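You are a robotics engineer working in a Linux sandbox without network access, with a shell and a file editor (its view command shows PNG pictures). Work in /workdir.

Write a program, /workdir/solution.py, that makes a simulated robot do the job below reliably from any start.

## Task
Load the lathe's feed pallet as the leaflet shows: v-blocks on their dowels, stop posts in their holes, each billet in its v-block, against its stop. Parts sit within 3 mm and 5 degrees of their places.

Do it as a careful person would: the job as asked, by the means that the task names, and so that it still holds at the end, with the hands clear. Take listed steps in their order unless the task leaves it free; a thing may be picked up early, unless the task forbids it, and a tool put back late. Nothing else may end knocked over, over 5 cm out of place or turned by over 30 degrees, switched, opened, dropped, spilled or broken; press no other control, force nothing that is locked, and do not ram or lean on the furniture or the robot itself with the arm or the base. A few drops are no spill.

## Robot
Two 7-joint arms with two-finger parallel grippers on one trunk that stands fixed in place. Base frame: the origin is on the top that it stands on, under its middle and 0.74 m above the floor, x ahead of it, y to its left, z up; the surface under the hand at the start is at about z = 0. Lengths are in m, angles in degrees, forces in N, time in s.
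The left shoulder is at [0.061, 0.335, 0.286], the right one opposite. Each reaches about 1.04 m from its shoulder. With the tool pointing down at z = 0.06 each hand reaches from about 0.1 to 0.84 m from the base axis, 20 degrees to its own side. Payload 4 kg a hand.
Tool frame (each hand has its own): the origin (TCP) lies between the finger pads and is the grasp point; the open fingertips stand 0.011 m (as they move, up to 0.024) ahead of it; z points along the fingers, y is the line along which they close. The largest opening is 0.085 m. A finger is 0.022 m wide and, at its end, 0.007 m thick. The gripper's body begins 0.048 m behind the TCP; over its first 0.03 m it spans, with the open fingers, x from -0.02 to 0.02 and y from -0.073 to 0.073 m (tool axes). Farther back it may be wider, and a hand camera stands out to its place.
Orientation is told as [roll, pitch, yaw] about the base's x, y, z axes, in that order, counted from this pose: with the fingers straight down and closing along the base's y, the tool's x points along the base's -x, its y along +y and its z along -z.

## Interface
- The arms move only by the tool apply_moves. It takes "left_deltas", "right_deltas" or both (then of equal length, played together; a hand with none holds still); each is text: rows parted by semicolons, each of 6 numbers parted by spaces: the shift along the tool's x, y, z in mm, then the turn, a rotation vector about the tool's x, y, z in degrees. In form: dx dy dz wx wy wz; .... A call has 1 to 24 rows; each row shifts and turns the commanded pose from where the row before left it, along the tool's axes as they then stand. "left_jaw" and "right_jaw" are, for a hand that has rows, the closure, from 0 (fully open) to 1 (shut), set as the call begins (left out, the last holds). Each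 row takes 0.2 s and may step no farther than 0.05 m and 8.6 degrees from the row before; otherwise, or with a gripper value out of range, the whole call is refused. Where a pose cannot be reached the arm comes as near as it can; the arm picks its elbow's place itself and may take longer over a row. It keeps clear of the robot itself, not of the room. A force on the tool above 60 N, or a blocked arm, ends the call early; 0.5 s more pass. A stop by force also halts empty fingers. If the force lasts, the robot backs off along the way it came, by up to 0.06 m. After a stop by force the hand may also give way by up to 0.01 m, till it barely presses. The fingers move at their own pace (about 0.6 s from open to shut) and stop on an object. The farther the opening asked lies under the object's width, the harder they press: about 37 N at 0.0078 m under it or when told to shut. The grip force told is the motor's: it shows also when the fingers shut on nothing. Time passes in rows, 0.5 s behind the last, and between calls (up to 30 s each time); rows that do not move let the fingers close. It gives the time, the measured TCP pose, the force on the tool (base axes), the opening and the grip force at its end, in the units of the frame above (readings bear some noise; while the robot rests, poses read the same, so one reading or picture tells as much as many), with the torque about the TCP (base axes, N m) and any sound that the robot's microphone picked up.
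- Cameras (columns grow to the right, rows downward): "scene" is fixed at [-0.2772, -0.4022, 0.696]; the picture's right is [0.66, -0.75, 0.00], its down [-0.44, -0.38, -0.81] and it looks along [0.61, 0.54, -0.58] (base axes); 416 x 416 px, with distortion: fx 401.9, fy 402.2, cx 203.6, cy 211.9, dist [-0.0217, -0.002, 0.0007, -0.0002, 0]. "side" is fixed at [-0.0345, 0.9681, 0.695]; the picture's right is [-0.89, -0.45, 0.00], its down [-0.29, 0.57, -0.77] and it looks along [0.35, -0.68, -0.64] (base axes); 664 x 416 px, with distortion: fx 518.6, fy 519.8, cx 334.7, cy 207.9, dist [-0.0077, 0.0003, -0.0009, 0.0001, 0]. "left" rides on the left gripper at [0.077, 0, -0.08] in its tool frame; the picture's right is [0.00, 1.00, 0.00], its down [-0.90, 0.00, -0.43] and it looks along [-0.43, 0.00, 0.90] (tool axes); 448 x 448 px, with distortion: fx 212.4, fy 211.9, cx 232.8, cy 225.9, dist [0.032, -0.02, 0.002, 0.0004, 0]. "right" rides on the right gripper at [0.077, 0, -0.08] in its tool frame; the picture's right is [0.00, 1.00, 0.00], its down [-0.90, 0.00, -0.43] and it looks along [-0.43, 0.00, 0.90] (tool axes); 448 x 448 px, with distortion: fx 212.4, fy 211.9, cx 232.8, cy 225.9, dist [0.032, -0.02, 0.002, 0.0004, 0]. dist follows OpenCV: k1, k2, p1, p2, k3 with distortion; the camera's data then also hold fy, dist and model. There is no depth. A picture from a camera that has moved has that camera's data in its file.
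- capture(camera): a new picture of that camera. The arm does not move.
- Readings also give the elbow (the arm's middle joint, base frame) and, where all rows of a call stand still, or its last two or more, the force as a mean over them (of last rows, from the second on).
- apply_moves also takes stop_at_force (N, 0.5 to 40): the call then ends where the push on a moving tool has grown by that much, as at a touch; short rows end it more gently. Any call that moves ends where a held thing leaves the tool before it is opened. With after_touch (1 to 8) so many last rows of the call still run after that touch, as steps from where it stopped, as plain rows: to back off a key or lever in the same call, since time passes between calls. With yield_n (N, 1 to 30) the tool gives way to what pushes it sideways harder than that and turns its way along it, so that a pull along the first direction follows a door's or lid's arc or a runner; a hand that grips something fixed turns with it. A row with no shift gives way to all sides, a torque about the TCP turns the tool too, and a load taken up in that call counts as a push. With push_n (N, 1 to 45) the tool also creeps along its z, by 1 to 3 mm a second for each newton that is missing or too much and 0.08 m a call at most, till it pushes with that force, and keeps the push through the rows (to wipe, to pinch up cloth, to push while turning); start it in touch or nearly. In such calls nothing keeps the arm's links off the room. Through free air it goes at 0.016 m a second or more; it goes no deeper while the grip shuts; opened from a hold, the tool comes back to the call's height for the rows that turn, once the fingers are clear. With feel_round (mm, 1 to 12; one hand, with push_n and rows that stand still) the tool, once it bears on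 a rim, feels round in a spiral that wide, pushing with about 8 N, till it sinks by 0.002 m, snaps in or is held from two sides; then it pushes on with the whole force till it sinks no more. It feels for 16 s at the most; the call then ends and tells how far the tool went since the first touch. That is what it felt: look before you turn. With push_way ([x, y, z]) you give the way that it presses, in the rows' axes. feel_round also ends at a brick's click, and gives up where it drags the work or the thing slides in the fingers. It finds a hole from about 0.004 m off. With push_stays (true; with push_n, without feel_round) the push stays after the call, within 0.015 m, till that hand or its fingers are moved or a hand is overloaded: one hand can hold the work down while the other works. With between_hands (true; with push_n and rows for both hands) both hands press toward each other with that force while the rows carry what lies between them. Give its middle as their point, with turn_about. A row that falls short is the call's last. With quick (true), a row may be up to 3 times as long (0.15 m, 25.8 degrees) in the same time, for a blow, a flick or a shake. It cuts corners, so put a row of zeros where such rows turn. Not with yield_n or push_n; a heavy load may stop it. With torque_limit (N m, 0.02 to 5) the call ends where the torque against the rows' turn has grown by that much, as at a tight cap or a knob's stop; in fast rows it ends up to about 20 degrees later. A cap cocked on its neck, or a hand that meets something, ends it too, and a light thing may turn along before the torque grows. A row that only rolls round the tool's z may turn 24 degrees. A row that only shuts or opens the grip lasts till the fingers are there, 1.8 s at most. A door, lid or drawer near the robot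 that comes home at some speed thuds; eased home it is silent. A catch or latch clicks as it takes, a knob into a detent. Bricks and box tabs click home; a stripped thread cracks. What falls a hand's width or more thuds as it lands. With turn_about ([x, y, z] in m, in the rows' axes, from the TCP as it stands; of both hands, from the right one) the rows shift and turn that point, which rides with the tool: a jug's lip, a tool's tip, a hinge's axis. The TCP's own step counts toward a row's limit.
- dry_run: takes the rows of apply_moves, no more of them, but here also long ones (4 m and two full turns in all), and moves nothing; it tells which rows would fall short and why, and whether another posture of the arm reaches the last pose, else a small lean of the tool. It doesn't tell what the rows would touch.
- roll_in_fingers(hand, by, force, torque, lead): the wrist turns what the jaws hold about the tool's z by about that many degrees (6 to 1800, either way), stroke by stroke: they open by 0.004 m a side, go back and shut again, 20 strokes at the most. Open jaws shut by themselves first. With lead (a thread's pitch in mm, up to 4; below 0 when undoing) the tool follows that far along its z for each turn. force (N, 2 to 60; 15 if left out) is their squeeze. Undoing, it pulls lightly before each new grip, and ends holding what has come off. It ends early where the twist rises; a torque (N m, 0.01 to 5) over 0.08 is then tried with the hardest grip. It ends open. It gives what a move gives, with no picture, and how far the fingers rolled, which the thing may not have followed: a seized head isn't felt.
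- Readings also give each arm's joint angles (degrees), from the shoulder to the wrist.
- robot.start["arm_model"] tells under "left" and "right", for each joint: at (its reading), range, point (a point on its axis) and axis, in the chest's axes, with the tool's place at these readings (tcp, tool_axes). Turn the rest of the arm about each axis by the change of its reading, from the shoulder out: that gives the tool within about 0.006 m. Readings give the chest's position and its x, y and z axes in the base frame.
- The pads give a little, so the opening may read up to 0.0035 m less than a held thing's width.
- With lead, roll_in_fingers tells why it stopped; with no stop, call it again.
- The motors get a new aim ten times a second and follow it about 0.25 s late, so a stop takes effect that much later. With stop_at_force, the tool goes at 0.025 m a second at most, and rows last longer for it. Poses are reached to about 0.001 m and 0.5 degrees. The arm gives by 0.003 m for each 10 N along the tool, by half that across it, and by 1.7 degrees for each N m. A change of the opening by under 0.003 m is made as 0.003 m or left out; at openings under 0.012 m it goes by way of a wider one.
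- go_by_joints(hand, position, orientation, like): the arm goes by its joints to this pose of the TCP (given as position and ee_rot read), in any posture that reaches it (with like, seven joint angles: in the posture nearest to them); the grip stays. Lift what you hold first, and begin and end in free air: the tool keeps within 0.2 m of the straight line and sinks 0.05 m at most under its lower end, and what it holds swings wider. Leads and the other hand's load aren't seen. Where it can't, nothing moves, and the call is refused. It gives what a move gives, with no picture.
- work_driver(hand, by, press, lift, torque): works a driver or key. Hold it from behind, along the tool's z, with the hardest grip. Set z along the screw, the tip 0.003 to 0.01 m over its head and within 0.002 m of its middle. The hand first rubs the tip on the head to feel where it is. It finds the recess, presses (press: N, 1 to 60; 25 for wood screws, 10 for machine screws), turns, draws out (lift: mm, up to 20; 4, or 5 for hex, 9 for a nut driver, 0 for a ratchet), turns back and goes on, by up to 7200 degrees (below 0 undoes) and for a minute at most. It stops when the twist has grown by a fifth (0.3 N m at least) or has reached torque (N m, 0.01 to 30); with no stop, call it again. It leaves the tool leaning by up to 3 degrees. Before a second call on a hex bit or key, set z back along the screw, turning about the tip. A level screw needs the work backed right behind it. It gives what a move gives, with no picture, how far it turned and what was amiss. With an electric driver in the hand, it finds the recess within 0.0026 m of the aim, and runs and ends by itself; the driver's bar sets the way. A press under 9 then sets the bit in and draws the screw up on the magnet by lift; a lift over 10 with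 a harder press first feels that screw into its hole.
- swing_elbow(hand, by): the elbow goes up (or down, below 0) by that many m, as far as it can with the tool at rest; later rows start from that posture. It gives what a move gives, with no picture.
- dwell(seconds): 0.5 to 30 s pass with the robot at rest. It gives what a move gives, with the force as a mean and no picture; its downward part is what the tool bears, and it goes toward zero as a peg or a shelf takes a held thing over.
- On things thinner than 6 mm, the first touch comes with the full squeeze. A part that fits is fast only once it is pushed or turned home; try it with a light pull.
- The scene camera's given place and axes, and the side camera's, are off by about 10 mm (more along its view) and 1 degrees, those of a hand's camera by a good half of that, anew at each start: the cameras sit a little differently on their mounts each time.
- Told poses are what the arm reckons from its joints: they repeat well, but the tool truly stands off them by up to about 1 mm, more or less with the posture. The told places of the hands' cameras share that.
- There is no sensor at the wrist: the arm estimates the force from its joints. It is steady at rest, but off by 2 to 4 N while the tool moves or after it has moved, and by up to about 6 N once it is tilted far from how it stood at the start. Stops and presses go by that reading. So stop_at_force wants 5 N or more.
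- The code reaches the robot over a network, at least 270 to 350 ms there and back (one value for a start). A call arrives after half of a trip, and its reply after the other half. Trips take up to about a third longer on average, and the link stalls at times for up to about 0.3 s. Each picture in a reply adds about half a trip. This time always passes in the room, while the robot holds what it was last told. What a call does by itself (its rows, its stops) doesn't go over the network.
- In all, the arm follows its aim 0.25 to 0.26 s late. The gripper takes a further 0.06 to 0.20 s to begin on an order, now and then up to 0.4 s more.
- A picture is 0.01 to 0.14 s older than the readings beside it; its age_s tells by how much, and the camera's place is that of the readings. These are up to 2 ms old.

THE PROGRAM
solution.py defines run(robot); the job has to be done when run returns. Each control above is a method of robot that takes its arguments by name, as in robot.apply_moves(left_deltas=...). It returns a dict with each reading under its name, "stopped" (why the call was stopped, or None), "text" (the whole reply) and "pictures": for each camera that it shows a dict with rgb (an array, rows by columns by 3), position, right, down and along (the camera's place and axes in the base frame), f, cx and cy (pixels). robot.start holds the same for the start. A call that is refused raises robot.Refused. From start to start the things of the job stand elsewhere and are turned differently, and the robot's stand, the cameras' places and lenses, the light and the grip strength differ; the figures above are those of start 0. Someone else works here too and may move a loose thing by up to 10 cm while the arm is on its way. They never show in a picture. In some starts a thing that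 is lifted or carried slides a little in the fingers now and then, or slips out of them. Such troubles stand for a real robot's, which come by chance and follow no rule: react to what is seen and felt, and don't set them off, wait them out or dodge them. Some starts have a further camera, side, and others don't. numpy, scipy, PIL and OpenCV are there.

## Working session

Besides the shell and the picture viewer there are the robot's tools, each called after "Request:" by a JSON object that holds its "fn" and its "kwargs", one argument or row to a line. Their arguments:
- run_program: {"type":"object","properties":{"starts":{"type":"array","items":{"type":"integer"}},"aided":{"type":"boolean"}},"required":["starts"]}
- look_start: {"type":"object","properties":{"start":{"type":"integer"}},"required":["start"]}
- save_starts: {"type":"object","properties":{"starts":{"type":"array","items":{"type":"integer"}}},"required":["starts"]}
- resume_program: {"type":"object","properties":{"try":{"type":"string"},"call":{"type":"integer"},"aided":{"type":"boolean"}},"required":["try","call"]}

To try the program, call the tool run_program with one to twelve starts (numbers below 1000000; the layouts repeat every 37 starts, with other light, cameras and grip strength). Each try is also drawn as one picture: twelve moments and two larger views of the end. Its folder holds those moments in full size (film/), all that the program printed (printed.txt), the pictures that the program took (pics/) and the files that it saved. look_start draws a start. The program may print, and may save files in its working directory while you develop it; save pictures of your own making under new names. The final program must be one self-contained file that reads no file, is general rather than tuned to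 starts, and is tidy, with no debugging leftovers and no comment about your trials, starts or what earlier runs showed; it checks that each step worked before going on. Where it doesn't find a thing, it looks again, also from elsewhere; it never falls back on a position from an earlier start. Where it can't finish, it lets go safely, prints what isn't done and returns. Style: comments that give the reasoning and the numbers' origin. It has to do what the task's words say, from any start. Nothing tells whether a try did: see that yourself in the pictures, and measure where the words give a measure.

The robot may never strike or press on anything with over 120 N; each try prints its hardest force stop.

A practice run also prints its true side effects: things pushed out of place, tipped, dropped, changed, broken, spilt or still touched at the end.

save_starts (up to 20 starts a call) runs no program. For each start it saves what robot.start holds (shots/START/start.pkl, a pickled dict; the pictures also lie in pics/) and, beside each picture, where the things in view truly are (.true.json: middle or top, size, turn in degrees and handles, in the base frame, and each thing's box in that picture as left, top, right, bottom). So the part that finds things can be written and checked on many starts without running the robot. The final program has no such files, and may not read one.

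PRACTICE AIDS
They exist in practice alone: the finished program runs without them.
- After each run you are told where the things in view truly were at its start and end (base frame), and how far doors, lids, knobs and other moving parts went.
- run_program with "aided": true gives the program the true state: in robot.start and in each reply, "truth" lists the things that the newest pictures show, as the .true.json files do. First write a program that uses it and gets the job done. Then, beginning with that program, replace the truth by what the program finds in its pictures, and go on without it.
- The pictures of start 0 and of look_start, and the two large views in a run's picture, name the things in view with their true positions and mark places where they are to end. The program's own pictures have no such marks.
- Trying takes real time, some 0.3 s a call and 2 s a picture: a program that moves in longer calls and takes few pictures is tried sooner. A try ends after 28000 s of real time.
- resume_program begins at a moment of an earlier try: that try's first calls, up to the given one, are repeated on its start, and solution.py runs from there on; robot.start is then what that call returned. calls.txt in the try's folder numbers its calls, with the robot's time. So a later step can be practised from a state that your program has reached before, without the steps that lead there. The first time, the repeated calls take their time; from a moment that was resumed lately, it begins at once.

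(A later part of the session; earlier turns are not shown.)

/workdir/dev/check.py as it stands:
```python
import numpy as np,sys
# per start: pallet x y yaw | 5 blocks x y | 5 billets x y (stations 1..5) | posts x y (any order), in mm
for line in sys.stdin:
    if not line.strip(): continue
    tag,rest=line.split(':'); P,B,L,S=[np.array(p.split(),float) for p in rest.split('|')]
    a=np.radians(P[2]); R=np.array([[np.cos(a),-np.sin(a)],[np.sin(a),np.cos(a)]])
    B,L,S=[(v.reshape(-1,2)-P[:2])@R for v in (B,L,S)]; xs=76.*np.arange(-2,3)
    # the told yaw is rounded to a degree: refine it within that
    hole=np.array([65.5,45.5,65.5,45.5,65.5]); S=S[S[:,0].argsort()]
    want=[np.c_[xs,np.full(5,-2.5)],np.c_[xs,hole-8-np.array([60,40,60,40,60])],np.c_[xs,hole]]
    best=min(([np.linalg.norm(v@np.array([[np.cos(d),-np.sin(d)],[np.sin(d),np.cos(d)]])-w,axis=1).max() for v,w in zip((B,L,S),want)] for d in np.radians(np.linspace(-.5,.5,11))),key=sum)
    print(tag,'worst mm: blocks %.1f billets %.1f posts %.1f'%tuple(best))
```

Request:
{"fn": "run_program", "kwargs": {
  "starts": [1107,1108,1109,1110,1111,1112,1113,1114,1115,1116,1133,1135]
}}

```text
start 1107: the program ran to its end; ended at 874 s after 429 calls; force stops 0; side effects: none; picture: runs/049_start1107/film.png
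truly, at the start (base frame, m): pallet plate middle [0.277, 0.191, 0.015], turned -95.0 degrees; blue v-block middle [0.414, 0.498, 0.017], turned -160.0 degrees; stop post middle [0.465, 0.288, 0.038], turned -90.0 degrees; aluminium billet middle [0.38, -0.11, 0.034], turned -90.0 degrees; green v-block middle [0.291, 0.587, 0.013], turned 16.0 degrees; stop post middle [0.465, 0.244, 0.038], turned -90.0 degrees; copper billet middle [0.58, -0.161, 0.014], turned -41.0 degrees; red v-block middle [0.506, 0.557, 0.016], turned -74.0 degrees; stop post middle [0.465, 0.2, 0.038], turned -90.0 degrees; nylon billet middle [0.23, -0.18, 0.02], turned 149.0 degrees; yellow v-block middle [0.299, 0.47, 0.014], turned -102.0 degrees; stop post middle [0.465, 0.156, 0.038], turned -90.0 degrees; steel billet middle [0.504, 0.0, 0.016], turned 25.0 degrees; white v-block middle [0.503, 0.36, 0.012], turned -83.0 degrees; stop post middle [0.465, 0.112, 0.038], turned -90.0 degrees; brass billet middle [0.318, -0.11, 0.022], turned -90.0 degrees
truly, at the end (base frame, m): pallet plate middle [0.277, 0.191, 0.015], turned -95.0 degrees; blue v-block middle [0.288, 0.343, 0.036], turned -95.0 degrees; stop post middle [0.329, 0.034, 0.039], turned 176.0 degrees; aluminium billet middle [0.289, 0.343, 0.065], turned -5.0 degrees; green v-block middle [0.282, 0.267, 0.032], turned -95.0 degrees; stop post middle [0.316, 0.111, 0.039], turned 144.0 degrees; copper billet middle [0.282, 0.267, 0.053], turned -5.0 degrees; red v-block middle [0.274, 0.191, 0.035], turned -95.0 degrees; stop post middle [0.343, 0.185, 0.039], turned -140.0 degrees; nylon billet middle [0.275, 0.191, 0.061], turned 175.0 degrees; yellow v-block middle [0.267, 0.116, 0.033], turned -95.0 degrees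; stop post middle [0.33, 0.263, 0.039], turned -65.0 degrees; steel billet middle [0.268, 0.115, 0.056], turned -5.0 degrees; white v-block middle [0.261, 0.039, 0.031], turned -95.0 degrees; stop post middle [0.357, 0.336, 0.039], turned -125.0 degrees; brass billet middle [0.261, 0.039, 0.051], turned -5.0 degrees
Trouble: the left hand was stopped in row 4 (left hand): the held thing left the tool; the commanded pose is now the measured one.
Trouble: the left hand was stopped in row 4 (left hand): the held thing left the tool; the commanded pose is now the measured one.
The pallet is loaded.

start 1108: the program ran to its end; ended at 762 s after 395 calls; force stops 0; side effects: none; picture: runs/049_start1108/film.png
truly, at the start (base frame, m): pallet plate middle [0.307, 0.213, 0.015], turned -97.0 degrees; blue v-block middle [0.517, 0.489, 0.017], turned -83.0 degrees; stop post middle [0.465, 0.288, 0.038], turned -90.0 degrees; aluminium billet middle [0.38, -0.11, 0.034], turned -90.0 degrees; green v-block middle [0.417, 0.637, 0.013], turned 8.0 degrees; stop post middle [0.465, 0.244, 0.038], turned -90.0 degrees; copper billet middle [0.442, -0.147, 0.023], turned -88.0 degrees; red v-block middle [0.534, 0.601, 0.016], turned -10.0 degrees; stop post middle [0.465, 0.2, 0.038], turned -90.0 degrees; nylon billet middle [0.179, -0.159, 0.02], turned -50.0 degrees; yellow v-block middle [0.218, 0.502, 0.014], turned -56.0 degrees; stop post middle [0.465, 0.156, 0.038], turned -90.0 degrees; steel billet middle [0.463, 0.001, 0.016], turned 118.0 degrees; white v-block middle [0.389, 0.508, 0.012], turned -106.0 degrees; stop post middle [0.465, 0.112, 0.038], turned -90.0 degrees; brass billet middle [0.297, -0.192, 0.017], turned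 -76.0 degrees
truly, at the end (base frame, m): pallet plate middle [0.307, 0.213, 0.015], turned -97.0 degrees; blue v-block middle [0.323, 0.364, 0.036], turned -97.0 degrees; stop post middle [0.353, 0.054, 0.039], turned 174.0 degrees; aluminium billet middle [0.324, 0.364, 0.065], turned -7.0 degrees; green v-block middle [0.314, 0.289, 0.032], turned 83.0 degrees; stop post middle [0.342, 0.132, 0.039], turned -127.0 degrees; copper billet middle [0.313, 0.289, 0.053], turned 173.0 degrees; red v-block middle [0.304, 0.214, 0.035], turned -97.0 degrees; stop post middle [0.372, 0.205, 0.039], turned -97.0 degrees; nylon billet middle [0.305, 0.214, 0.061], turned -7.0 degrees; yellow v-block middle [0.294, 0.139, 0.033], turned -97.0 degrees; stop post middle [0.361, 0.283, 0.039], turned -97.0 degrees; steel billet middle [0.295, 0.139, 0.056], turned -7.0 degrees; white v-block middle [0.285, 0.063, 0.031], turned -98.0 degrees; stop post middle [0.391, 0.355, 0.039], turned -97.0 degrees; brass billet middle [0.285, 0.063, 0.051], turned -8.0 degrees
The pallet is loaded.

start 1109: the program ran to its end; ended at 819 s after 397 calls; force stops 0; side effects: none; picture: runs/049_start1109/film.png
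truly, at the start (base frame, m): pallet plate middle [0.306, 0.063, 0.015], turned -90.0 degrees; blue v-block middle [0.471, 0.376, 0.017], turned -94.0 degrees; stop post middle [0.465, 0.188, 0.038], turned -90.0 degrees; aluminium billet middle [0.38, -0.21, 0.034], turned -90.0 degrees; green v-block middle [0.246, 0.502, 0.013], turned 122.0 degrees; stop post middle [0.465, 0.144, 0.038], turned -90.0 degrees; copper billet middle [0.469, -0.097, 0.014], turned -46.0 degrees; red v-block middle [0.378, 0.459, 0.016], turned 9.0 degrees; stop post middle [0.465, 0.1, 0.038], turned -90.0 degrees; nylon billet middle [0.187, -0.246, 0.02], turned -107.0 degrees; yellow v-block middle [0.273, 0.362, 0.014], turned -160.0 degrees; stop post middle [0.465, 0.056, 0.038], turned -90.0 degrees; steel billet middle [0.504, -0.21, 0.027], turned -90.0 degrees; white v-block middle [0.455, 0.268, 0.012], turned 145.0 degrees; stop post middle [0.465, 0.012, 0.038], turned -90.0 degrees; brass billet middle [0.318, -0.21, 0.022], turned -90.0 degrees
truly, at the end (base frame, m): pallet plate middle [0.306, 0.063, 0.015], turned -90.0 degrees; blue v-block middle [0.303, 0.216, 0.036], turned -90.0 degrees; stop post middle [0.373, -0.089, 0.039], turned -180.0 degrees; aluminium billet middle [0.304, 0.216, 0.065], turned 0.0 degrees; green v-block middle [0.304, 0.139, 0.032], turned 90.0 degrees; stop post middle [0.353, -0.013, 0.039], turned -180.0 degrees; copper billet middle [0.304, 0.139, 0.053], turned 0.0 degrees; red v-block middle [0.304, 0.063, 0.035], turned -90.0 degrees; stop post middle [0.372, 0.064, 0.039], turned -180.0 degrees; nylon billet middle [0.304, 0.063, 0.061], turned 180.0 degrees; yellow v-block middle [0.304, -0.013, 0.033], turned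 -91.0 degrees; stop post middle [0.352, 0.139, 0.039], turned 150.0 degrees; steel billet middle [0.305, -0.013, 0.056], turned 179.0 degrees; white v-block middle [0.304, -0.089, 0.031], turned -90.0 degrees; stop post middle [0.372, 0.216, 0.039], turned 121.0 degrees; brass billet middle [0.305, -0.089, 0.051], turned -180.0 degrees
The pallet is loaded.

start 1110: the program ran to its end; ended at 933 s after 425 calls; force stops 0; side effects: none; picture: runs/049_start1110/film.png
truly, at the start (base frame, m): pallet plate middle [0.226, 0.211, 0.015], turned -93.0 degrees; blue v-block middle [0.459, 0.549, 0.017], turned -5.0 degrees; stop post middle [0.465, 0.288, 0.038], turned -90.0 degrees; aluminium billet middle [0.38, -0.11, 0.034], turned -90.0 degrees; green v-block middle [0.382, 0.645, 0.013], turned -13.0 degrees; stop post middle [0.465, 0.244, 0.038], turned -90.0 degrees; copper billet middle [0.51, -0.001, 0.014], turned -122.0 degrees; red v-block middle [0.591, 0.589, 0.016], turned -19.0 degrees; stop post middle [0.465, 0.2, 0.038], turned -90.0 degrees; nylon billet middle [0.256, -0.11, 0.031], turned -90.0 degrees; yellow v-block middle [0.263, 0.466, 0.014], turned -79.0 degrees; stop post middle [0.465, 0.156, 0.038], turned -90.0 degrees; steel billet middle [0.47, -0.241, 0.016], turned 100.0 degrees; white v-block middle [0.455, 0.393, 0.012], turned 30.0 degrees; stop post middle [0.465, 0.112, 0.038], turned -90.0 degrees; brass billet middle [0.318, -0.11, 0.022], turned -90.0 degrees
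truly, at the end (base frame, m): pallet plate middle [0.226, 0.211, 0.015], turned -93.0 degrees; blue v-block middle [0.231, 0.363, 0.036], turned 87.0 degrees; stop post middle [0.283, 0.055, 0.039], turned -8.0 degrees; aluminium billet middle [0.232, 0.363, 0.065], turned -3.0 degrees; green v-block middle [0.227, 0.287, 0.032], turned -93.0 degrees; stop post middle [0.268, 0.133, 0.039], turned 177.0 degrees; copper billet middle [0.228, 0.287, 0.053], turned -3.0 degrees; red v-block middle [0.223, 0.211, 0.035], turned -93.0 degrees; stop post middle [0.292, 0.207, 0.039], turned -141.0 degrees; nylon billet middle [0.224, 0.211, 0.061], turned 177.0 degrees; yellow v-block middle [0.219, 0.135, 0.033], turned -93.0 degrees; stop post middle [0.276, 0.284, 0.039], turned 177.0 degrees; steel billet middle [0.22, 0.135, 0.056], turned -3.0 degrees; white v-block middle [0.215, 0.059, 0.031], turned 87.0 degrees; stop post middle [0.3, 0.359, 0.039], turned -93.0 degrees; brass billet middle [0.216, 0.059, 0.051], turned 177.0 degrees
Trouble: the right hand was stopped in row 4 (right hand): the held thing left the tool; the commanded pose is now the measured one.
The pallet is loaded.

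start 1111: the program ran to its end; ended at 813 s after 410 calls; force stops 0; side effects: none; picture: runs/049_start1111/film.png
truly, at the start (base frame, m): pallet plate middle [0.27, 0.039, 0.015], turned -97.0 degrees; blue v-block middle [0.399, 0.331, 0.017], turned 104.0 degrees; stop post middle [0.465, 0.138, 0.038], turned -90.0 degrees; aluminium billet middle [0.38, -0.26, 0.034], turned -90.0 degrees; green v-block middle [0.25, 0.428, 0.013], turned -57.0 degrees; stop post middle [0.465, 0.094, 0.038], turned -90.0 degrees; copper billet middle [0.442, -0.26, 0.024], turned -90.0 degrees; red v-block middle [0.383, 0.506, 0.016], turned -148.0 degrees; stop post middle [0.465, 0.05, 0.038], turned -90.0 degrees; nylon billet middle [0.173, -0.315, 0.02], turned 118.0 degrees; yellow v-block middle [0.176, 0.339, 0.014], turned 76.0 degrees; stop post middle [0.465, 0.006, 0.038], turned -90.0 degrees; steel billet middle [0.464, -0.128, 0.016], turned 130.0 degrees; white v-block middle [0.509, 0.215, 0.012], turned -83.0 degrees; stop post middle [0.465, -0.038, 0.038], turned -90.0 degrees; brass billet middle [0.318, -0.26, 0.022], turned -90.0 degrees
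truly, at the end (base frame, m): pallet plate middle [0.27, 0.039, 0.015], turned -97.0 degrees; blue v-block middle [0.286, 0.191, 0.036], turned 83.0 degrees; stop post middle [0.317, -0.119, 0.039], turned 22.0 degrees; aluminium billet middle [0.286, 0.191, 0.065], turned 173.0 degrees; green v-block middle [0.277, 0.116, 0.032], turned -97.0 degrees; stop post middle [0.306, -0.041, 0.039], turned -97.0 degrees; copper billet middle [0.277, 0.116, 0.053], turned 173.0 degrees; red v-block middle [0.267, 0.04, 0.035], turned -97.0 degrees; stop post middle [0.336, 0.031, 0.039], turned -127.0 degrees; nylon billet middle [0.268, 0.04, 0.061], turned 173.0 degrees; yellow v-block middle [0.258, -0.035, 0.033], turned 83.0 degrees; stop post middle [0.325, 0.11, 0.039], turned 176.0 degrees; steel billet middle [0.259, -0.035, 0.056], turned -7.0 degrees; white v-block middle [0.249, -0.111, 0.031], turned 83.0 degrees; stop post middle [0.353, 0.183, 0.039], turned 173.0 degrees; brass billet middle [0.249, -0.111, 0.051], turned 173.0 degrees
The pallet is loaded.

start 1112: the program ran to its end; ended at 834 s after 407 calls; force stops 0; side effects: none; picture: runs/049_start1112/film.png
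truly, at the start (base frame, m): pallet plate middle [0.251, 0.134, 0.015], turned -82.0 degrees; blue v-block middle [0.422, 0.42, 0.017], turned -164.0 degrees; stop post middle [0.415, 0.238, 0.038], turned -90.0 degrees; aluminium billet middle [0.33, -0.16, 0.034], turned -90.0 degrees; green v-block middle [0.195, 0.527, 0.013], turned 27.0 degrees; stop post middle [0.415, 0.194, 0.038], turned -90.0 degrees; copper billet middle [0.392, -0.16, 0.024], turned -90.0 degrees; red v-block middle [0.346, 0.634, 0.016], turned 73.0 degrees; stop post middle [0.415, 0.15, 0.038], turned -90.0 degrees; nylon billet middle [0.206, -0.16, 0.031], turned -90.0 degrees; yellow v-block middle [0.304, 0.405, 0.014], turned 15.0 degrees; stop post middle [0.415, 0.106, 0.038], turned -90.0 degrees; steel billet middle [0.399, -0.037, 0.016], turned -99.0 degrees; white v-block middle [0.44, 0.319, 0.012], turned -53.0 degrees; stop post middle [0.415, 0.062, 0.038], turned -90.0 degrees; brass billet middle [0.268, -0.16, 0.022], turned -90.0 degrees
truly, at the end (base frame, m): pallet plate middle [0.251, 0.134, 0.015], turned -82.0 degrees; blue v-block middle [0.227, 0.285, 0.036], turned -82.0 degrees; stop post middle [0.337, -0.007, 0.039], turned -113.0 degrees; aluminium billet middle [0.227, 0.285, 0.065], turned -172.0 degrees; green v-block middle [0.238, 0.209, 0.032], turned -82.0 degrees; stop post middle [0.307, 0.066, 0.039], turned -82.0 degrees; copper billet middle [0.238, 0.21, 0.053], turned 8.0 degrees; red v-block middle [0.248, 0.134, 0.035], turned 98.0 degrees; stop post middle [0.316, 0.144, 0.039], turned -82.0 degrees; nylon billet middle [0.249, 0.134, 0.061], turned 8.0 degrees; yellow v-block middle [0.259, 0.059, 0.033], turned 98.0 degrees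; stop post middle [0.286, 0.216, 0.039], turned -82.0 degrees; steel billet middle [0.26, 0.059, 0.056], turned -172.0 degrees; white v-block middle [0.269, -0.017, 0.031], turned -82.0 degrees; stop post middle [0.295, 0.294, 0.039], turned 38.0 degrees; brass billet middle [0.269, -0.017, 0.051], turned -172.0 degrees
The pallet is loaded.

start 1113: the program ran to its end; ended at 823 s after 406 calls; force stops 0; side effects: none; picture: runs/049_start1113/film.png
truly, at the start (base frame, m): pallet plate middle [0.273, 0.218, 0.015], turned 87.0 degrees; blue v-block middle [0.45, 0.497, 0.017], turned -128.0 degrees; stop post middle [0.465, 0.288, 0.038], turned -90.0 degrees; aluminium billet middle [0.38, -0.11, 0.034], turned -90.0 degrees; green v-block middle [0.309, 0.579, 0.013], turned 20.0 degrees; stop post middle [0.465, 0.244, 0.038], turned -90.0 degrees; copper billet middle [0.442, -0.11, 0.024], turned -90.0 degrees; red v-block middle [0.621, 0.546, 0.016], turned -48.0 degrees; stop post middle [0.465, 0.2, 0.038], turned -90.0 degrees; nylon billet middle [0.243, -0.208, 0.02], turned -93.0 degrees; yellow v-block middle [0.291, 0.487, 0.014], turned -95.0 degrees; stop post middle [0.465, 0.156, 0.038], turned -90.0 degrees; steel billet middle [0.526, 0.013, 0.016], turned 23.0 degrees; white v-block middle [0.45, 0.361, 0.012], turned -114.0 degrees; stop post middle [0.465, 0.112, 0.038], turned -90.0 degrees; brass billet middle [0.318, -0.11, 0.022], turned -90.0 degrees
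truly, at the end (base frame, m): pallet plate middle [0.273, 0.218, 0.015], turned 87.0 degrees; blue v-block middle [0.268, 0.066, 0.036], turned -93.0 degrees; stop post middle [0.215, 0.373, 0.039], turned -93.0 degrees; aluminium billet middle [0.268, 0.066, 0.065], turned 177.0 degrees; green v-block middle [0.272, 0.142, 0.032], turned -93.0 degrees; stop post middle [0.231, 0.297, 0.039], turned -3.0 degrees; copper billet middle [0.272, 0.142, 0.053], turned 177.0 degrees; red v-block middle [0.276, 0.218, 0.035], turned -93.0 degrees; stop post middle [0.207, 0.222, 0.039], turned 58.0 degrees; nylon billet middle [0.275, 0.218, 0.061], turned -3.0 degrees; yellow v-block middle [0.28, 0.293, 0.033], turned -93.0 degrees; stop post middle [0.223, 0.144, 0.039], turned -3.0 degrees; steel billet middle [0.279, 0.294, 0.056], turned 177.0 degrees; white v-block middle [0.284, 0.369, 0.031], turned -93.0 degrees; stop post middle [0.199, 0.07, 0.039], turned 177.0 degrees; brass billet middle [0.283, 0.369, 0.051], turned -3.0 degrees
The pallet is loaded.

start 1114: the program ran to its end; ended at 825 s after 408 calls; force stops 0; side effects: none; picture: runs/049_start1114/film.png
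truly, at the start (base frame, m): pallet plate middle [0.277, 0.112, 0.015], turned 102.0 degrees; blue v-block middle [0.401, 0.385, 0.017], turned -72.0 degrees; stop post middle [0.465, 0.188, 0.038], turned -90.0 degrees; aluminium billet middle [0.38, -0.21, 0.034], turned -90.0 degrees; green v-block middle [0.384, 0.559, 0.013], turned -26.0 degrees; stop post middle [0.465, 0.144, 0.038], turned -90.0 degrees; copper billet middle [0.473, -0.108, 0.014], turned -14.0 degrees; red v-block middle [0.513, 0.468, 0.016], turned -71.0 degrees; stop post middle [0.465, 0.1, 0.038], turned -90.0 degrees; nylon billet middle [0.256, -0.21, 0.031], turned -90.0 degrees; yellow v-block middle [0.183, 0.387, 0.014], turned 177.0 degrees; stop post middle [0.465, 0.056, 0.038], turned -90.0 degrees; steel billet middle [0.664, -0.193, 0.016], turned -135.0 degrees; white v-block middle [0.491, 0.276, 0.012], turned 125.0 degrees; stop post middle [0.465, 0.012, 0.038], turned -90.0 degrees; brass billet middle [0.318, -0.21, 0.022], turned -90.0 degrees
truly, at the end (base frame, m): pallet plate middle [0.277, 0.112, 0.015], turned 102.0 degrees; blue v-block middle [0.312, -0.036, 0.036], turned -78.0 degrees; stop post middle [0.181, 0.247, 0.039], turned 43.0 degrees; aluminium billet middle [0.312, -0.036, 0.065], turned -168.0 degrees; green v-block middle [0.296, 0.039, 0.032], turned -77.0 degrees; stop post middle [0.217, 0.177, 0.039], turned 12.0 degrees; copper billet middle [0.296, 0.039, 0.053], turned -167.0 degrees; red v-block middle [0.28, 0.113, 0.035], turned -78.0 degrees; stop post middle [0.213, 0.099, 0.039], turned -78.0 degrees; nylon billet middle [0.279, 0.113, 0.061], turned 12.0 degrees; yellow v-block middle [0.264, 0.188, 0.033], turned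 102.0 degrees; stop post middle [0.249, 0.029, 0.039], turned 12.0 degrees; steel billet middle [0.265, 0.188, 0.056], turned -168.0 degrees; white v-block middle [0.248, 0.261, 0.031], turned 102.0 degrees; stop post middle [0.245, -0.05, 0.039], turned 72.0 degrees; brass billet middle [0.248, 0.261, 0.051], turned -168.0 degrees
The pallet is loaded.

start 1115: the program ran to its end; ended at 894 s after 308 calls; force stops 0; side effects: none; picture: runs/049_start1115/film.png
truly, at the start (base frame, m): pallet plate middle [0.537, 0.153, 0.015], turned -95.0 degrees; blue v-block middle [0.827, -0.104, 0.017], turned 150.0 degrees; stop post middle [0.638, -0.115, 0.038], turned 180.0 degrees; aluminium billet middle [0.24, -0.03, 0.034], turned -180.0 degrees; green v-block middle [0.968, 0.094, 0.013], turned -102.0 degrees; stop post middle [0.594, -0.115, 0.038], turned 180.0 degrees; copper billet middle [0.376, -0.14, 0.014], turned 152.0 degrees; red v-block middle [0.889, -0.245, 0.016], turned -14.0 degrees; stop post middle [0.55, -0.115, 0.038], turned 180.0 degrees; nylon billet middle [0.187, 0.122, 0.02], turned 86.0 degrees; yellow v-block middle [0.713, 0.064, 0.014], turned 107.0 degrees; stop post middle [0.506, -0.115, 0.038], turned 180.0 degrees; steel billet middle [0.143, -0.153, 0.016], turned 159.0 degrees; white v-block middle [0.726, -0.05, 0.012], turned -34.0 degrees; stop post middle [0.462, -0.115, 0.038], turned -180.0 degrees; brass billet middle [0.176, 0.029, 0.019], turned -175.0 degrees
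truly, at the end (base frame, m): pallet plate middle [0.537, 0.153, 0.015], turned -95.0 degrees; blue v-block middle [0.547, 0.305, 0.036], turned 85.0 degrees; stop post middle [0.638, -0.115, 0.038], turned 180.0 degrees; aluminium billet middle [0.24, -0.03, 0.034], turned -180.0 degrees; green v-block middle [1.007, 0.012, 0.013], turned -102.0 degrees; stop post middle [0.594, -0.115, 0.038], turned 180.0 degrees; copper billet middle [0.376, -0.14, 0.014], turned 152.0 degrees; red v-block middle [0.534, 0.154, 0.035], turned 85.0 degrees; stop post middle [0.55, -0.115, 0.038], turned 180.0 degrees; nylon billet middle [0.187, 0.122, 0.02], turned 86.0 degrees; yellow v-block middle [0.528, 0.077, 0.033], turned -95.0 degrees; stop post middle [0.506, -0.115, 0.038], turned 180.0 degrees; steel billet middle [0.143, -0.153, 0.016], turned 159.0 degrees; white v-block middle [0.521, 0.002, 0.031], turned -95.0 degrees; stop post middle [0.462, -0.115, 0.038], turned -180.0 degrees; brass billet middle [0.176, 0.029, 0.019], turned -175.0 degrees
Trouble: there is no way to take the green v-block.
Trouble: there is no way to take the green v-block.
Trouble: there is no way to take the green v-block.
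Trouble: no clear way for the right hand.
Trouble: there is no way to take the green v-block.
Trouble: there is no way to take the green v-block.
Trouble: there is no way to take the green v-block.
Not done: green v-block, stop post 1, stop post 2, stop post 3, stop post 4, stop post 5, aluminium billet, nylon billet, brass billet, copper billet, steel billet

start 1116: the program ran to its end; ended at 843 s after 417 calls; force stops 0; side effects: none; picture: runs/049_start1116/film.png
truly, at the start (base frame, m): pallet plate middle [0.278, 0.111, 0.015], turned -82.0 degrees; blue v-block middle [0.441, 0.397, 0.017], turned -97.0 degrees; stop post middle [0.465, 0.188, 0.038], turned -90.0 degrees; aluminium billet middle [0.38, -0.21, 0.034], turned -90.0 degrees; green v-block middle [0.224, 0.517, 0.013], turned -54.0 degrees; stop post middle [0.465, 0.144, 0.038], turned -90.0 degrees; copper billet middle [0.481, -0.081, 0.014], turned -85.0 degrees; red v-block middle [0.463, 0.523, 0.016], turned 62.0 degrees; stop post middle [0.465, 0.1, 0.038], turned -90.0 degrees; nylon billet middle [0.256, -0.21, 0.031], turned -90.0 degrees; yellow v-block middle [0.2, 0.393, 0.014], turned 82.0 degrees; stop post middle [0.465, 0.056, 0.038], turned -90.0 degrees; steel billet middle [0.632, -0.172, 0.016], turned -164.0 degrees; white v-block middle [0.464, 0.285, 0.012], turned 37.0 degrees; stop post middle [0.465, 0.012, 0.038], turned -90.0 degrees; brass billet middle [0.318, -0.21, 0.022], turned -90.0 degrees
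truly, at the end (base frame, m): pallet plate middle [0.278, 0.111, 0.015], turned -82.0 degrees; blue v-block middle [0.253, 0.262, 0.036], turned -82.0 degrees; stop post middle [0.366, -0.029, 0.039], turned -112.0 degrees; aluminium billet middle [0.254, 0.262, 0.065], turned -172.0 degrees; green v-block middle [0.264, 0.186, 0.032], turned -82.0 degrees; stop post middle [0.335, 0.043, 0.039], turned -172.0 degrees; copper billet middle [0.264, 0.186, 0.053], turned -172.0 degrees; red v-block middle [0.276, 0.111, 0.035], turned 99.0 degrees; stop post middle [0.343, 0.121, 0.039], turned -81.0 degrees; nylon billet middle [0.276, 0.111, 0.061], turned 9.0 degrees; yellow v-block middle [0.287, 0.036, 0.033], turned 98.0 degrees; stop post middle [0.312, 0.193, 0.039], turned -112.0 degrees; steel billet middle [0.287, 0.036, 0.056], turned 8.0 degrees; white v-block middle [0.298, -0.04, 0.031], turned -82.0 degrees; stop post middle [0.321, 0.271, 0.039], turned -112.0 degrees; brass billet middle [0.298, -0.04, 0.051], turned 8.0 degrees
The pallet is loaded.

start 1133: the program ran to its end; ended at 909 s after 436 calls; force stops 0; side effects: none; picture: runs/049_start1133/film.png
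truly, at the start (base frame, m): pallet plate middle [0.265, 0.218, 0.015], turned -102.0 degrees; blue v-block middle [0.451, 0.511, 0.017], turned -122.0 degrees; stop post middle [0.465, 0.288, 0.038], turned -90.0 degrees; aluminium billet middle [0.38, -0.11, 0.034], turned -90.0 degrees; green v-block middle [0.161, 0.481, 0.013], turned 86.0 degrees; stop post middle [0.465, 0.244, 0.038], turned -90.0 degrees; copper billet middle [0.465, -0.13, 0.022], turned -89.0 degrees; red v-block middle [0.365, 0.661, 0.016], turned 17.0 degrees; stop post middle [0.465, 0.2, 0.038], turned -90.0 degrees; nylon billet middle [0.088, -0.062, 0.02], turned -110.0 degrees; yellow v-block middle [0.336, 0.497, 0.014], turned -82.0 degrees; stop post middle [0.465, 0.156, 0.038], turned -90.0 degrees; steel billet middle [0.604, -0.207, 0.016], turned 98.0 degrees; white v-block middle [0.457, 0.407, 0.012], turned 98.0 degrees; stop post middle [0.465, 0.112, 0.038], turned -90.0 degrees; brass billet middle [0.318, -0.11, 0.022], turned -90.0 degrees
truly, at the end (base frame, m): pallet plate middle [0.265, 0.218, 0.015], turned -102.0 degrees; blue v-block middle [0.295, 0.367, 0.036], turned -102.0 degrees; stop post middle [0.297, 0.055, 0.039], turned -163.0 degrees; aluminium billet middle [0.296, 0.367, 0.065], turned 168.0 degrees; green v-block middle [0.279, 0.293, 0.032], turned 78.0 degrees; stop post middle [0.294, 0.134, 0.039], turned -132.0 degrees; copper billet middle [0.279, 0.293, 0.053], turned 168.0 degrees; red v-block middle [0.262, 0.219, 0.035], turned -102.0 degrees; stop post middle [0.329, 0.204, 0.039], turned -162.0 degrees; nylon billet middle [0.263, 0.219, 0.061], turned -12.0 degrees; yellow v-block middle [0.246, 0.144, 0.033], turned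 -103.0 degrees; stop post middle [0.326, 0.282, 0.039], turned -71.0 degrees; steel billet middle [0.247, 0.144, 0.055], turned 167.0 degrees; white v-block middle [0.229, 0.07, 0.031], turned 78.0 degrees; stop post middle [0.362, 0.352, 0.039], turned -139.0 degrees; brass billet middle [0.23, 0.07, 0.051], turned -12.0 degrees
Trouble: the right hand was stopped in row 9 (right hand): the held thing left the tool; the commanded pose is now the measured one.
The pallet is loaded.

start 1135: the program ran to its end; ended at 905 s after 431 calls; force stops 0; side effects: none; picture: runs/049_start1135/film.png
truly, at the start (base frame, m): pallet plate middle [0.31, 0.21, 0.015], turned -89.0 degrees; blue v-block middle [0.462, 0.492, 0.017], turned -65.0 degrees; stop post middle [0.465, 0.288, 0.038], turned -90.0 degrees; aluminium billet middle [0.38, -0.11, 0.034], turned -90.0 degrees; green v-block middle [0.213, 0.591, 0.013], turned 165.0 degrees; stop post middle [0.465, 0.244, 0.038], turned -90.0 degrees; copper billet middle [0.467, -0.042, 0.018], turned 85.0 degrees; red v-block middle [0.404, 0.642, 0.016], turned 59.0 degrees; stop post middle [0.465, 0.2, 0.038], turned -90.0 degrees; nylon billet middle [0.087, -0.043, 0.02], turned -123.0 degrees; yellow v-block middle [0.17, 0.477, 0.014], turned -139.0 degrees; stop post middle [0.465, 0.156, 0.038], turned -90.0 degrees; steel billet middle [0.642, -0.115, 0.016], turned 111.0 degrees; white v-block middle [0.475, 0.393, 0.012], turned 10.0 degrees; stop post middle [0.465, 0.112, 0.038], turned -90.0 degrees; brass billet middle [0.318, -0.11, 0.022], turned -90.0 degrees
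truly, at the end (base frame, m): pallet plate middle [0.31, 0.21, 0.015], turned -89.0 degrees; blue v-block middle [0.305, 0.362, 0.036], turned -89.0 degrees; stop post middle [0.377, 0.058, 0.039], turned -171.0 degrees; aluminium billet middle [0.306, 0.362, 0.065], turned 1.0 degrees; green v-block middle [0.306, 0.286, 0.032], turned 90.0 degrees; stop post middle [0.356, 0.134, 0.039], turned 31.0 degrees; copper billet middle [0.307, 0.286, 0.053], turned 0.0 degrees; red v-block middle [0.307, 0.209, 0.035], turned 91.0 degrees; stop post middle [0.375, 0.21, 0.039], turned -59.0 degrees; nylon billet middle [0.307, 0.209, 0.061], turned -179.0 degrees; yellow v-block middle [0.308, 0.134, 0.033], turned 91.0 degrees; stop post middle [0.355, 0.286, 0.039], turned -30.0 degrees; steel billet middle [0.308, 0.134, 0.056], turned -179.0 degrees; white v-block middle [0.308, 0.057, 0.031], turned 91.0 degrees; stop post middle [0.374, 0.363, 0.039], turned 150.0 degrees; brass billet middle [0.309, 0.057, 0.051], turned 1.0 degrees
Trouble: lifting the nylon billet, the hand was stopped in row 7 (left hand): the held thing left the tool; the commanded pose is now the measured one.
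The pallet is loaded.
```

```bash
cd /workdir && python dev/check.py <<'E'
1107: 277 191 -95|288 343 282 267 274 191 267 116 261 39|289 343 282 267 275 191 268 115 261 39|329 34 316 111 343 185 330 263 357 336
1108: 307 213 -97|323 364 314 289 304 214 294 139 285 63|324 364 313 289 305 214 295 139 285 63|353 54 342 132 372 205 361 283 391 355
1109: 306 63 -90|303 216 304 139 304 63 304 -13 304 -89|304 216 304 139 304 63 305 -13 305 -89|373 -89 353 -13 372 64 352 139 372 216
1110: 226 211 -93|231 363 227 287 223 211 219 135 215 59|232 363 228 287 224 211 220 135 216 59|283 55 268 133 292 207 276 284 300 359
1111: 270 39 -97|286 191 277 116 267 40 258 -35 249 -111|286 191 277 116 268 40 259 -35 249 -111|317 -119 306 -41 336 31 325 110 353 183
1112: 251 134 -82|227 285 238 209 248 134 259 59 269 -17|227 285 238 210 249 134 260 59 269 -17|337 -7 307 66 316 144 286 216 295 294
1113: 273 218 87|268 66 272 142 276 218 280 293 284 369|268 66 272 142 275 218 279 294 283 369|215 373 231 297 207 222 223 144 199 70
1114: 277 112 102|312 -36 296 39 280 113 264 188 248 261|312 -36 296 39 279 113 265 188 248 261|181 247 217 177 213 99 249 29 245 -50
1116: 278 111 -82|253 262 264 186 276 111 287 36 298 -40|254 262 264 186 276 111 287 36 298 -40|366 -29 335 43 343 121 312 193 321 271
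1133: 265 218 -102|295 367 279 293 262 219 246 144 229 70|296 367 279 293 263 219 247 144 230 70|297 55 294 134 329 204 326 282 362 352
1135: 310 210 -89|305 362 306 286 307 209 308 134 308 57|306 362 307 286 307 209 308 134 309 57|377 58 356 134 375 210 355 286 374 363
E
cat dev/parts/g_plan.py; sed -n 1,110p dev/parts/e_arm.py; cat dev/t_plan2.py
```

```text
1107 worst mm: blocks 0.9 billets 0.9 posts 1.1
1108 worst mm: blocks 1.5 billets 1.1 posts 0.7
1109 worst mm: blocks 1.0 billets 1.4 posts 1.3
1110 worst mm: blocks 0.6 billets 0.6 posts 0.9
1111 worst mm: blocks 1.3 billets 1.3 posts 1.2
1112 worst mm: blocks 1.0 billets 1.1 posts 0.9
1113 worst mm: blocks 0.9 billets 0.8 posts 0.9
1114 worst mm: blocks 1.2 billets 1.7 posts 1.1
1116 worst mm: blocks 1.0 billets 1.4 posts 1.0
1133 worst mm: blocks 0.9 billets 0.8 posts 0.9
1135 worst mm: blocks 1.3 billets 1.1 posts 0.8
# ------------------------------------------------------------------ planning

PAD_HALF = 0.011        # half a finger's width
LEANS = (0, *(sign * lean for lean in (8, 16, 24, 30, 36, 42, 48, 55) for sign in (1, -1)))
HOVER = 0.06            # height over a grip or a seat at which free moves end
# Costs are counted so that a lean of 25 degrees is 1.
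DETOUR = 5              # the cost of setting a part down on the way
ON_SIDE = 8             # and of laying it on its side there

# A way to take hold of a part: the tool's pose, the gap on the part and the gap on the way to it.  The
# part then goes to its place, or aside to be taken anew, or is only dragged along the bench.
Move = namedtuple("Move", "cost side tool width opening aside drag", defaults=(np.inf,) + (None,) * 6)


def raised(T, height):
    return shift(0, 0, height) @ T


def backed(T, distance):
    """The tool drawn back between its pads, as nearly straight up as they allow."""
    return shift(distance * unit(Z - T[2, 1] * T[:3, 1])) @ T


def hand_points(T, gap):
    return carry(T, hand_shape(round(gap * 1000)).skin)


def effort(side, T):
    """How little a tool pose is liked: upright and well within reach is best."""
    lean = np.degrees(np.arccos(np.clip(-T[2, 2], -1, 1)))
    if lean > 65:
        return np.inf
    worst = max(strain(side, T), strain(side, raised(T, HOVER)))
    return (lean / 25) ** 2 + 2 * worst ** 2 if worst < 1 else np.inf


def crowding(side, T, width, opening, obstacles, least=0.0005):
    """A cost for little room round the hand as it comes, grips and leaves; infinite where it would touch."""
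    if clearance(link_points(side, T), obstacles, 0.08) < 0.07:
        return np.inf
    closed = hand_points(T, width)
    if closed[:, 2].min() < least or clearance(closed, obstacles, 0.003) < least:
        return np.inf
    points = np.vstack([hand_points(backed(T, h), opening) for h in (0, 0.012, 0.03, HOVER)])
    room = clearance(points, obstacles, 0.006)
    if min(room, points[:, 2].min()) < least:
        return np.inf
    # The robot keeps the hand farther from its own columns than it needs to, and may stop short there.
    return (0.006 - room) / 0.004 + 5 * (clearance(hand_points(T, OPEN), ROBOT) < 0.012)


def grasps(part, pose, holds):
    """(cost, tool pose, width) for the ways to hold a part that lies at pose."""
    floor = max(0, carry(pose, part.shape.corners)[:, 2].min())
    for centre, across, width, cost in holds:
        centre, across = carry(pose, centre), pose[:3, :3] @ across
        if abs(across[2]) > 0.45:
            continue
        down = unit(across[2] * across - Z)
        deepest = min(part.depth, centre[2] - floor - 0.003 - abs(across[2]) * (width / 2 + 0.012))
        for (depth, extra), lean, sign in itertools.product(((deepest, 0), (deepest / 2, 1)), LEANS, (1, -1)):
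            if depth < 0.0015:
                continue
            # The pads' lowest corner lies depth under the centre, and the centre
            # lies in the middle of the span of the pads that reaches below it.
            fingers = turn(lean * across)[:3, :3] @ down
            sine, cosine = abs(np.sin(np.radians(lean))), np.cos(np.radians(lean))
            span = min(2 * PAD_HALF, depth / max(sine, 1e-6))
            bite = (depth - span / 2 * sine) / cosine
            low_side = np.sign(lean) * np.cross(fingers, across)
            T = shift(centre - (fingertip(width) - bite) * fingers - (PAD_HALF - span / 2) * low_side)
            T[:3, :3] = np.c_[np.cross(sign * across, fingers), sign * across, fingers]
            yield cost + extra + (2 * PAD_HALF - span) / 0.010, T, width


def best_put(side, part, grip, width, seats, obstacles, limit=np.inf, least=0.0005):
    """The cheapest way to set a held part on one of seats, (cost, pose): cost and the part's pose."""
    options = [(cost + effort(side, seat @ spin @ inv(grip)), seat @ spin)
               for cost, seat in seats for spin in part.spins]
    best = (np.inf, None)
    for cost, pose in sorted(options, key=lambda o: o[0]):
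        if cost >= min(limit, best[0]):
            break
        cost += crowding(side, pose @ inv(grip), width, min(width + 0.008, OPEN), obstacles, least)
        if cost < best[0]:
            best = (cost, pose)
    return best


def best_move(part, pose, seats, obstacles, handicap=lambda side, T: 0, limit=np.inf, holds=None):
    """The cheapest Move under a limit that takes a part from pose to one of seats, or anywhere if they are None.

    obstacles are given for each side; handicap(side, tool pose) is an added cost.
    """
    options = [(cost + handicap(side, T) + effort(side, T), side, T, width)
               for cost, T, width in grasps(part, pose, holds or part.holds) for side in SHOULDER]
    best = Move()
    for cost, side, T, width in sorted(options, key=lambda o: o[0]):
        if cost >= limit:
            break
        if clearance(hand_points(T, width + 0.003), [(part.shape, pose)], 0.001) < 0:
            continue
        extra, opening = min((extra + crowding(side, T, width, opening, obstacles[side]), opening)
                             for extra, opening in enumerate(np.minimum((width + 0.016, width + 0.007), OPEN)))
        cost += extra
        if seats and cost < limit:
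            cost += best_put(side, part, inv(T) @ pose, width, seats, obstacles[side], limit - cost)[0]
        if cost < limit:
            best, limit = Move(cost, side, T, width, opening), cost
    return best


def resting_on(part, T):
    """The tool raised from T till its shut fingertips stand 2 mm over a part's top, or over its groove."""
    fingers, heights = carry(T, finger_shape(0).skin), np.arange(0, 0.06, 0.001)
    swept = fingers[fingers[:, 2] < fingers[:, 2].min() + 0.03] + heights[:, None, None] * Z
    gaps = part.shape.distance(carry(inv(part.pose), swept.reshape(-1, 3))).reshape(len(heights), -1)
    return raised(T, heights[gaps.min(1) < 0].max(initial=0) + 0.002)


def within(area, point, margin):
    return (abs(carry(inv(area[0]), point)[:2]) < np.subtract(area[1:], margin)).all()


def ways_out(part, step, seats, bench, obstacles, limit):
    """(cost, shift) for ways along the bench, step degrees apart, to where a part has a move under a limit."""
    points, ways = carry(raised(part.pose, 0.004), part.shape.skin), []
    for angle in heading(part.pose[:3, 2]) + np.arange(0, 360, step):
        for length in (0.04, 0.07, 0.10):
            way = length * turn(angle * Z)[:3, 0]
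            if clearance(np.vstack([points + k * way for k in (0.2, 0.4, 0.6, 0.8, 1)]), obstacles["left"]) < -0.001:
                break
            if within(bench, points.mean(0) + way, part.shape.radius + 0.02):
                onward = best_move(part, shift(way) @ part.pose, seats, obstacles, limit=limit)
                ways += [(20 * length + onward.cost, way)] if onward.side else []
    return sorted(ways, key=lambda o: o[0])


def passable(side, T, width, way, obstacles):
    """Whether the hand can go along a way, keeping its turn."""
    return all(effort(side, U) + crowding(side, U, width, width, obstacles, 0.002) < np.inf
               for U in (shift(k * way) @ T for k in (0.2, 0.5, 1)))


def best_tug(part, seat, bench, obstacles, handicap, limit):
    """The cheapest Move that draws a billet into the open, gripped near one end; its cost includes the next one."""
    grip = best_move(part, part.pose, None, obstacles, handicap, limit, part.tugs)
    for extra, way in ways_out(part, 45, [(0, seat)], bench, obstacles, limit - grip.cost) if grip.side else ():
        if passable(grip.side, grip.tool, grip.width, way, obstacles[grip.side]):
            return grip._replace(cost=grip.cost + extra, drag=way)
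    return Move()


def best_drag(part, bench, obstacles, handicap):
    """The cheapest Move that draws a part out of a tight place, with the shut fingertips pressed on it."""
    middle = carry(part.pose, part.shape.middle)
    leans = [0 * X] + [lean * turn(a * Z)[:3, 0] for lean, step in ((15, 45), (30, 20), (38, 10), (46, 8), (53, 8))
                       for a in range(0, 360, step)]
    tools = [turn(lean) @ turn(spin * Z) @ DOWN for lean in leans for spin in range(0, 360, 20)]
    tools = [shift(middle - fingertip(0) * tool[:3, 2]) @ tool for tool in tools]
    step = 180 if isinstance(part, Round) else 30       # drawn crosswise, a round part would roll
    best, ways = Move(), ways_out(part, step, None, bench, obstacles, 12)
    for side, T in itertools.product(SHOULDER, tools if ways else ()):
        if effort(side, T) < best.cost:
            T = resting_on(part, T)
            cost = handicap(side, T) + effort(side, T) + 4 * crowding(side, T, 0, 0, obstacles[side])
            for extra, way in ways:
                if cost + extra < best.cost and passable(side, T, 0, way, obstacles[side]):
                    best = Move(cost + extra, side, T, 0, 0, drag=way)
    return best


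def route(arm, goal, obstacles, gap):
    """Poses from where the arm is to goal, at the lowest level that is clear; None if there is none."""
    side = arm.side
    cloud = hand_shape(round(gap * 1000)).skin
    if arm.load:
        cloud = np.vstack([cloud, carry(arm.grip, arm.load.shape.skin)])

    def room(T):
        points = carry(T, cloud)
        return min(points[:, 2].min(), clearance(points, obstacles, 0.02),
                   clearance(link_points(side, T), obstacles, 0.08) - 0.06)

    # Near its two ends a path may be as tight, and as near the joints' limits, as the ends are.
    ends = [(T[:3, 3], room(T) - 0.002) for T in (arm.aim, goal)]
    limit = max(1, strain(side, arm.aim) + 0.1)

    def free(T, margin):
        need = min([margin] + [least + 0.15 * norm((T[:3, 3] - at)[:2]) for at, least in ends])
        return strain(side, T) <= limit and room(T) >= need

    def lift(polar, level):
        """At the edge of its reach the arm has to draw in as it rises."""
        polar = np.r_[polar[:2], level, polar[3:]]
        while polar[0] > 0.5 and strain(side, from_polar(side, polar)) > limit - 0.05:
            polar[0] -= 0.005
        return polar

    start, end = to_polar(side, arm.aim), to_polar(side, goal)
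    levels = (0, 0.11, 0.14, 0.18, 0.24, 0.33, 0.40)
    for margin, level, radius in itertools.product((0.018, 0.010), levels, (None, 0.36, 0.5)):
        lifted = [lift(p, level) if level > p[2] else p for p in (start, end)]
        detour = [np.r_[radius, p[1:]] for p in lifted] if radius else []
        poses = polar_path(side, [start, lifted[0], *detour, lifted[1], end], 0.03)
        if all(free(T, margin) for T in poses):
            return poses or [goal]
    return None


# ------------------------------------------------------------------ the arms
# The lengths are those of robot.start["arm_model"].

SHOULDER = {"left": np.array([0.06, 0.33, 0.2857]), "right": np.array([0.06, -0.33, 0.2857])}
MIRROR = {"left": 1, "right": -1}
OTHER = {"left": "right", "right": "left"}
UPPER_ARM, FOREARM, HAND = 0.4208, 0.3143, 0.3095
OPEN = 0.0853                           # the gap at a closure of 0; it falls in proportion
DOWN = np.diag([-1.0, 1, -1, 1])        # the tool's axes at roll, pitch and yaw 0
ROD = Shape(drum(0.06, -0.03, 0.35))    # about one link of an arm


class Trouble(Exception):
    """A step did not work as planned; the job goes on from what the pictures show."""


def posture(side, T):
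    """Joint angles, elbow and wrist for a tool pose, with the elbow straight up."""
    shoulder, fingers, s = SHOULDER[side], T[:3, 2], MIRROR[side]
    wrist = T[:3, 3] - HAND * fingers
    reach, out = norm(wrist - shoulder), unit(wrist - shoulder)
    hinge = unit(np.cross(Z, out))
    cosine = np.clip((UPPER_ARM ** 2 + reach ** 2 - FOREARM ** 2) / (2 * UPPER_ARM * reach), -1, 1)
    upper = cosine * out + np.sqrt(1 - cosine ** 2) * np.cross(out, hinge)
    elbow = shoulder + UPPER_ARM * upper
    fore = unit(wrist - elbow)
    bend = unit(np.cross(fore, fingers))
    angles = [-s * heading(out), angle_about(Z, upper, hinge), 0, angle_about(upper, fore, hinge),
              s * angle_about(hinge, bend, fore), angle_about(fore, fingers, bend),
              s * angle_about(-bend, T[:3, 1], fingers)]
    return np.array(angles), elbow, wrist


def strain(side, T):
    """0 for an easy pose, 1 at the edge of the joints' ranges, more where it is out of reach.

    The edges lie a little inside the ranges, and away from a straight elbow or
    wrist, where the arm could not move the tool in every direction.
    """
    q = posture(side, T)[0]
    return max(0, (abs(q[0]) - 140) / 25, (q[3] - 128) / 14, (45 - q[3]) / 27, (abs(q[4]) - 90) / 60,
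               (q[5] - 100) / 13, (30 - q[5]) / 16, (abs(q[6]) - 135) / 33)


def to_polar(side, T):
    """A pose as: the wrist's radius and bearing from the shoulder, the TCP's height, the
    tool's lean (a level rotation vector) and its spin, both seen along that bearing.

    Paths that are straight in these numbers stay within reach and never wind
    the last joint through its stop, which lies at a spin of 0 and 360.
    """
    angles, _, wrist = posture(side, T)
    out = wrist - SHOULDER[side]
    seen = turn(-heading(out) * Z) @ T
    lean = unit(np.cross(-Z, seen[:3, 2])) * np.degrees(np.arccos(np.clip(-seen[2, 2], -1, 1)))
    about = 180 - MIRROR[side] * angles[6]
    spin = about + wrap(heading((turn(-lean) @ seen @ DOWN)[:, 0]) - about)
    return np.array([norm(out[:2]), heading(out), T[2, 3], lean[0], lean[1], spin])


def from_polar(side, polar):
    radius, bearing, height, lean_x, lean_y, spin = polar
    swing = turn(bearing * Z)
    T = swing @ turn([lean_x, lean_y, 0]) @ turn(spin * Z) @ DOWN
    T[:3, 3] = SHOULDER[side] + radius * swing[:3, 0] + HAND * T[:3, 2]
    T[2, 3] = height
    return T


def pointing(side, point, height, spin):
    """A pose at a height that points the tool at a point of the bench, with the wrist within easy reach."""
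    out = (point - SHOULDER[side])[:2]
    radius = np.clip(norm(out), 0.32, 0.60)
    lean = np.degrees(np.arctan2(norm(out) - radius, height + HAND))
    return from_polar(side, (radius, heading(out), height, 0, -lean, spin))


def polar_path(side, stops, step):
    """Poses through the polar stops, at most step and 7 degrees apart (a row may have 8.6)."""
    poses = [from_polar(side, stops[0])]
    for a, b in zip(stops, stops[1:]):
        for count in itertools.count(1):
            leg = [from_polar(side, a + (b - a) * k / count) for k in range(count + 1)]
            gaps = np.array([apart(p, q) for p, q in zip(leg, leg[1:])])
            if (gaps <= (step, 7)).all():
                break
        poses += leg[1:] if gaps.max() > 1e-6 else []
    return poses[1:]


def link_points(side, T):
    """Points along the middle of the upper arm and the forearm.

    The arm picks its elbow's place itself: between straight up and swung
    outward, the farther the higher the last joint reads, by 40 degrees at most.
    """
    angles, elbow, wrist = posture(side, T)
    shoulder = SHOULDER[side]
    swing = -MIRROR[side] * np.clip(12 + 0.2 * angles[6], 0, 40) * unit(wrist - shoulder)
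    elbows = (elbow, shoulder + carry(turn(swing), elbow - shoulder))
    return np.vstack([np.r_[np.linspace(shoulder, e, 8)[4:], np.linspace(e, wrist, 7)[1:]] for e in elbows])


def arm_body(side, T):
    """An arm at a tool pose, as obstacles for the other one."""
    _, elbow, wrist = posture(side, T)
    ways = [unit(end - elbow) for end in (SHOULDER[side], wrist)]
    return [(hand_shape(85), T)] + [(ROD, shift(elbow) @ turn(180 * unit(way + Z))) for way in ways]


# plans for the billets over all layouts, from the true places
import os; os.environ['OMP_NUM_THREADS']=os.environ['OPENBLAS_NUM_THREADS']='1'
exec(open('/workdir/dev/lib.py').read())
class A:
    def __init__(s,side): s.side=side; s.aim=from_polar(side,(.4,0,.15,0,0,180))
def world(s):
    T=truth(s); S=Scene(); posts=[t for t in T if 'post' in t['name']]
    P=np.array([t['centre'] for t in posts]); c=P.mean(0)*[1,1,0]
    S.rack.pose=shift(c)@turn((0 if np.ptp(P[:,0])<.05 else -90)*Z); S.furnish([S.rack.pose@shift(.09,.05,0)])
    S.pallet.pose=tpose([t for t in T if 'pallet' in t['name']][0]); S.pallet.pose[2,3]=0
    for p in S.parts:
        if isinstance(p,Billet): p.pose=p.normal(tpose([t for t in T if p.name[:6] in t['name']][0]))
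        else: p.pose,p.done=S.seat(p),True
    J=Job.__new__(Job); J.scene=S; J.arms={h:A(h) for h in SHOULDER}; J.working=J.arms['right']
    return J
def tell(p,b):
    if not b.side: return '%s NONE'%p.colour[:4]
    g=inv(p.pose)@b.tool; ax=p.pose[:3,2]
    # the pads' centre line crosses the axis here
    tip=g[:3,3]+g[:3,2]*fingertip(b.width); 
    return '%s %s%.1f@%d/%d°%s%s'%(p.colour[:4],b.side[0],b.cost,round(1e3*(tip[2]-g[2,2]*.008)),np.degrees(np.arccos(-b.tool[2,2].clip(-1,1))),' ASIDE' if b.aside else '',' DRAG%s w%d'%((b.drag[:2]*1e3).round(),b.width*1e3) if b.drag is not None else '')
def one(s):
    J=world(s); out=[]; t0=time.time()
    if os.environ.get('NOFAR'):
        for p in J.scene.parts[10:]: p.holds=[h for h in p.holds if abs(h[0][2])<float(os.environ['NOFAR'])]
    for step in (3,4):
        left=[p for p in J.scene.parts if p.step==step]
        while left:
            plans=[]
            for p in left:
                plans.append((J.plan(p),p))
                if plans[-1][0].cost<3: break
            b,p=min(plans,key=lambda o:o[0].cost); out.append(tell(p,b)); left.remove(p); p.pose,p.done=J.scene.seat(p),True
    return '%d %s %.0fs'%(s,' | '.join(out),time.time()-t0)
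if __name__=='__main__':
    from multiprocessing import Pool
    with Pool(2) as P:
        for l in P.imap(one,list(map(int,sys.argv[1:])) or range(37)): print(l,flush=True)
```

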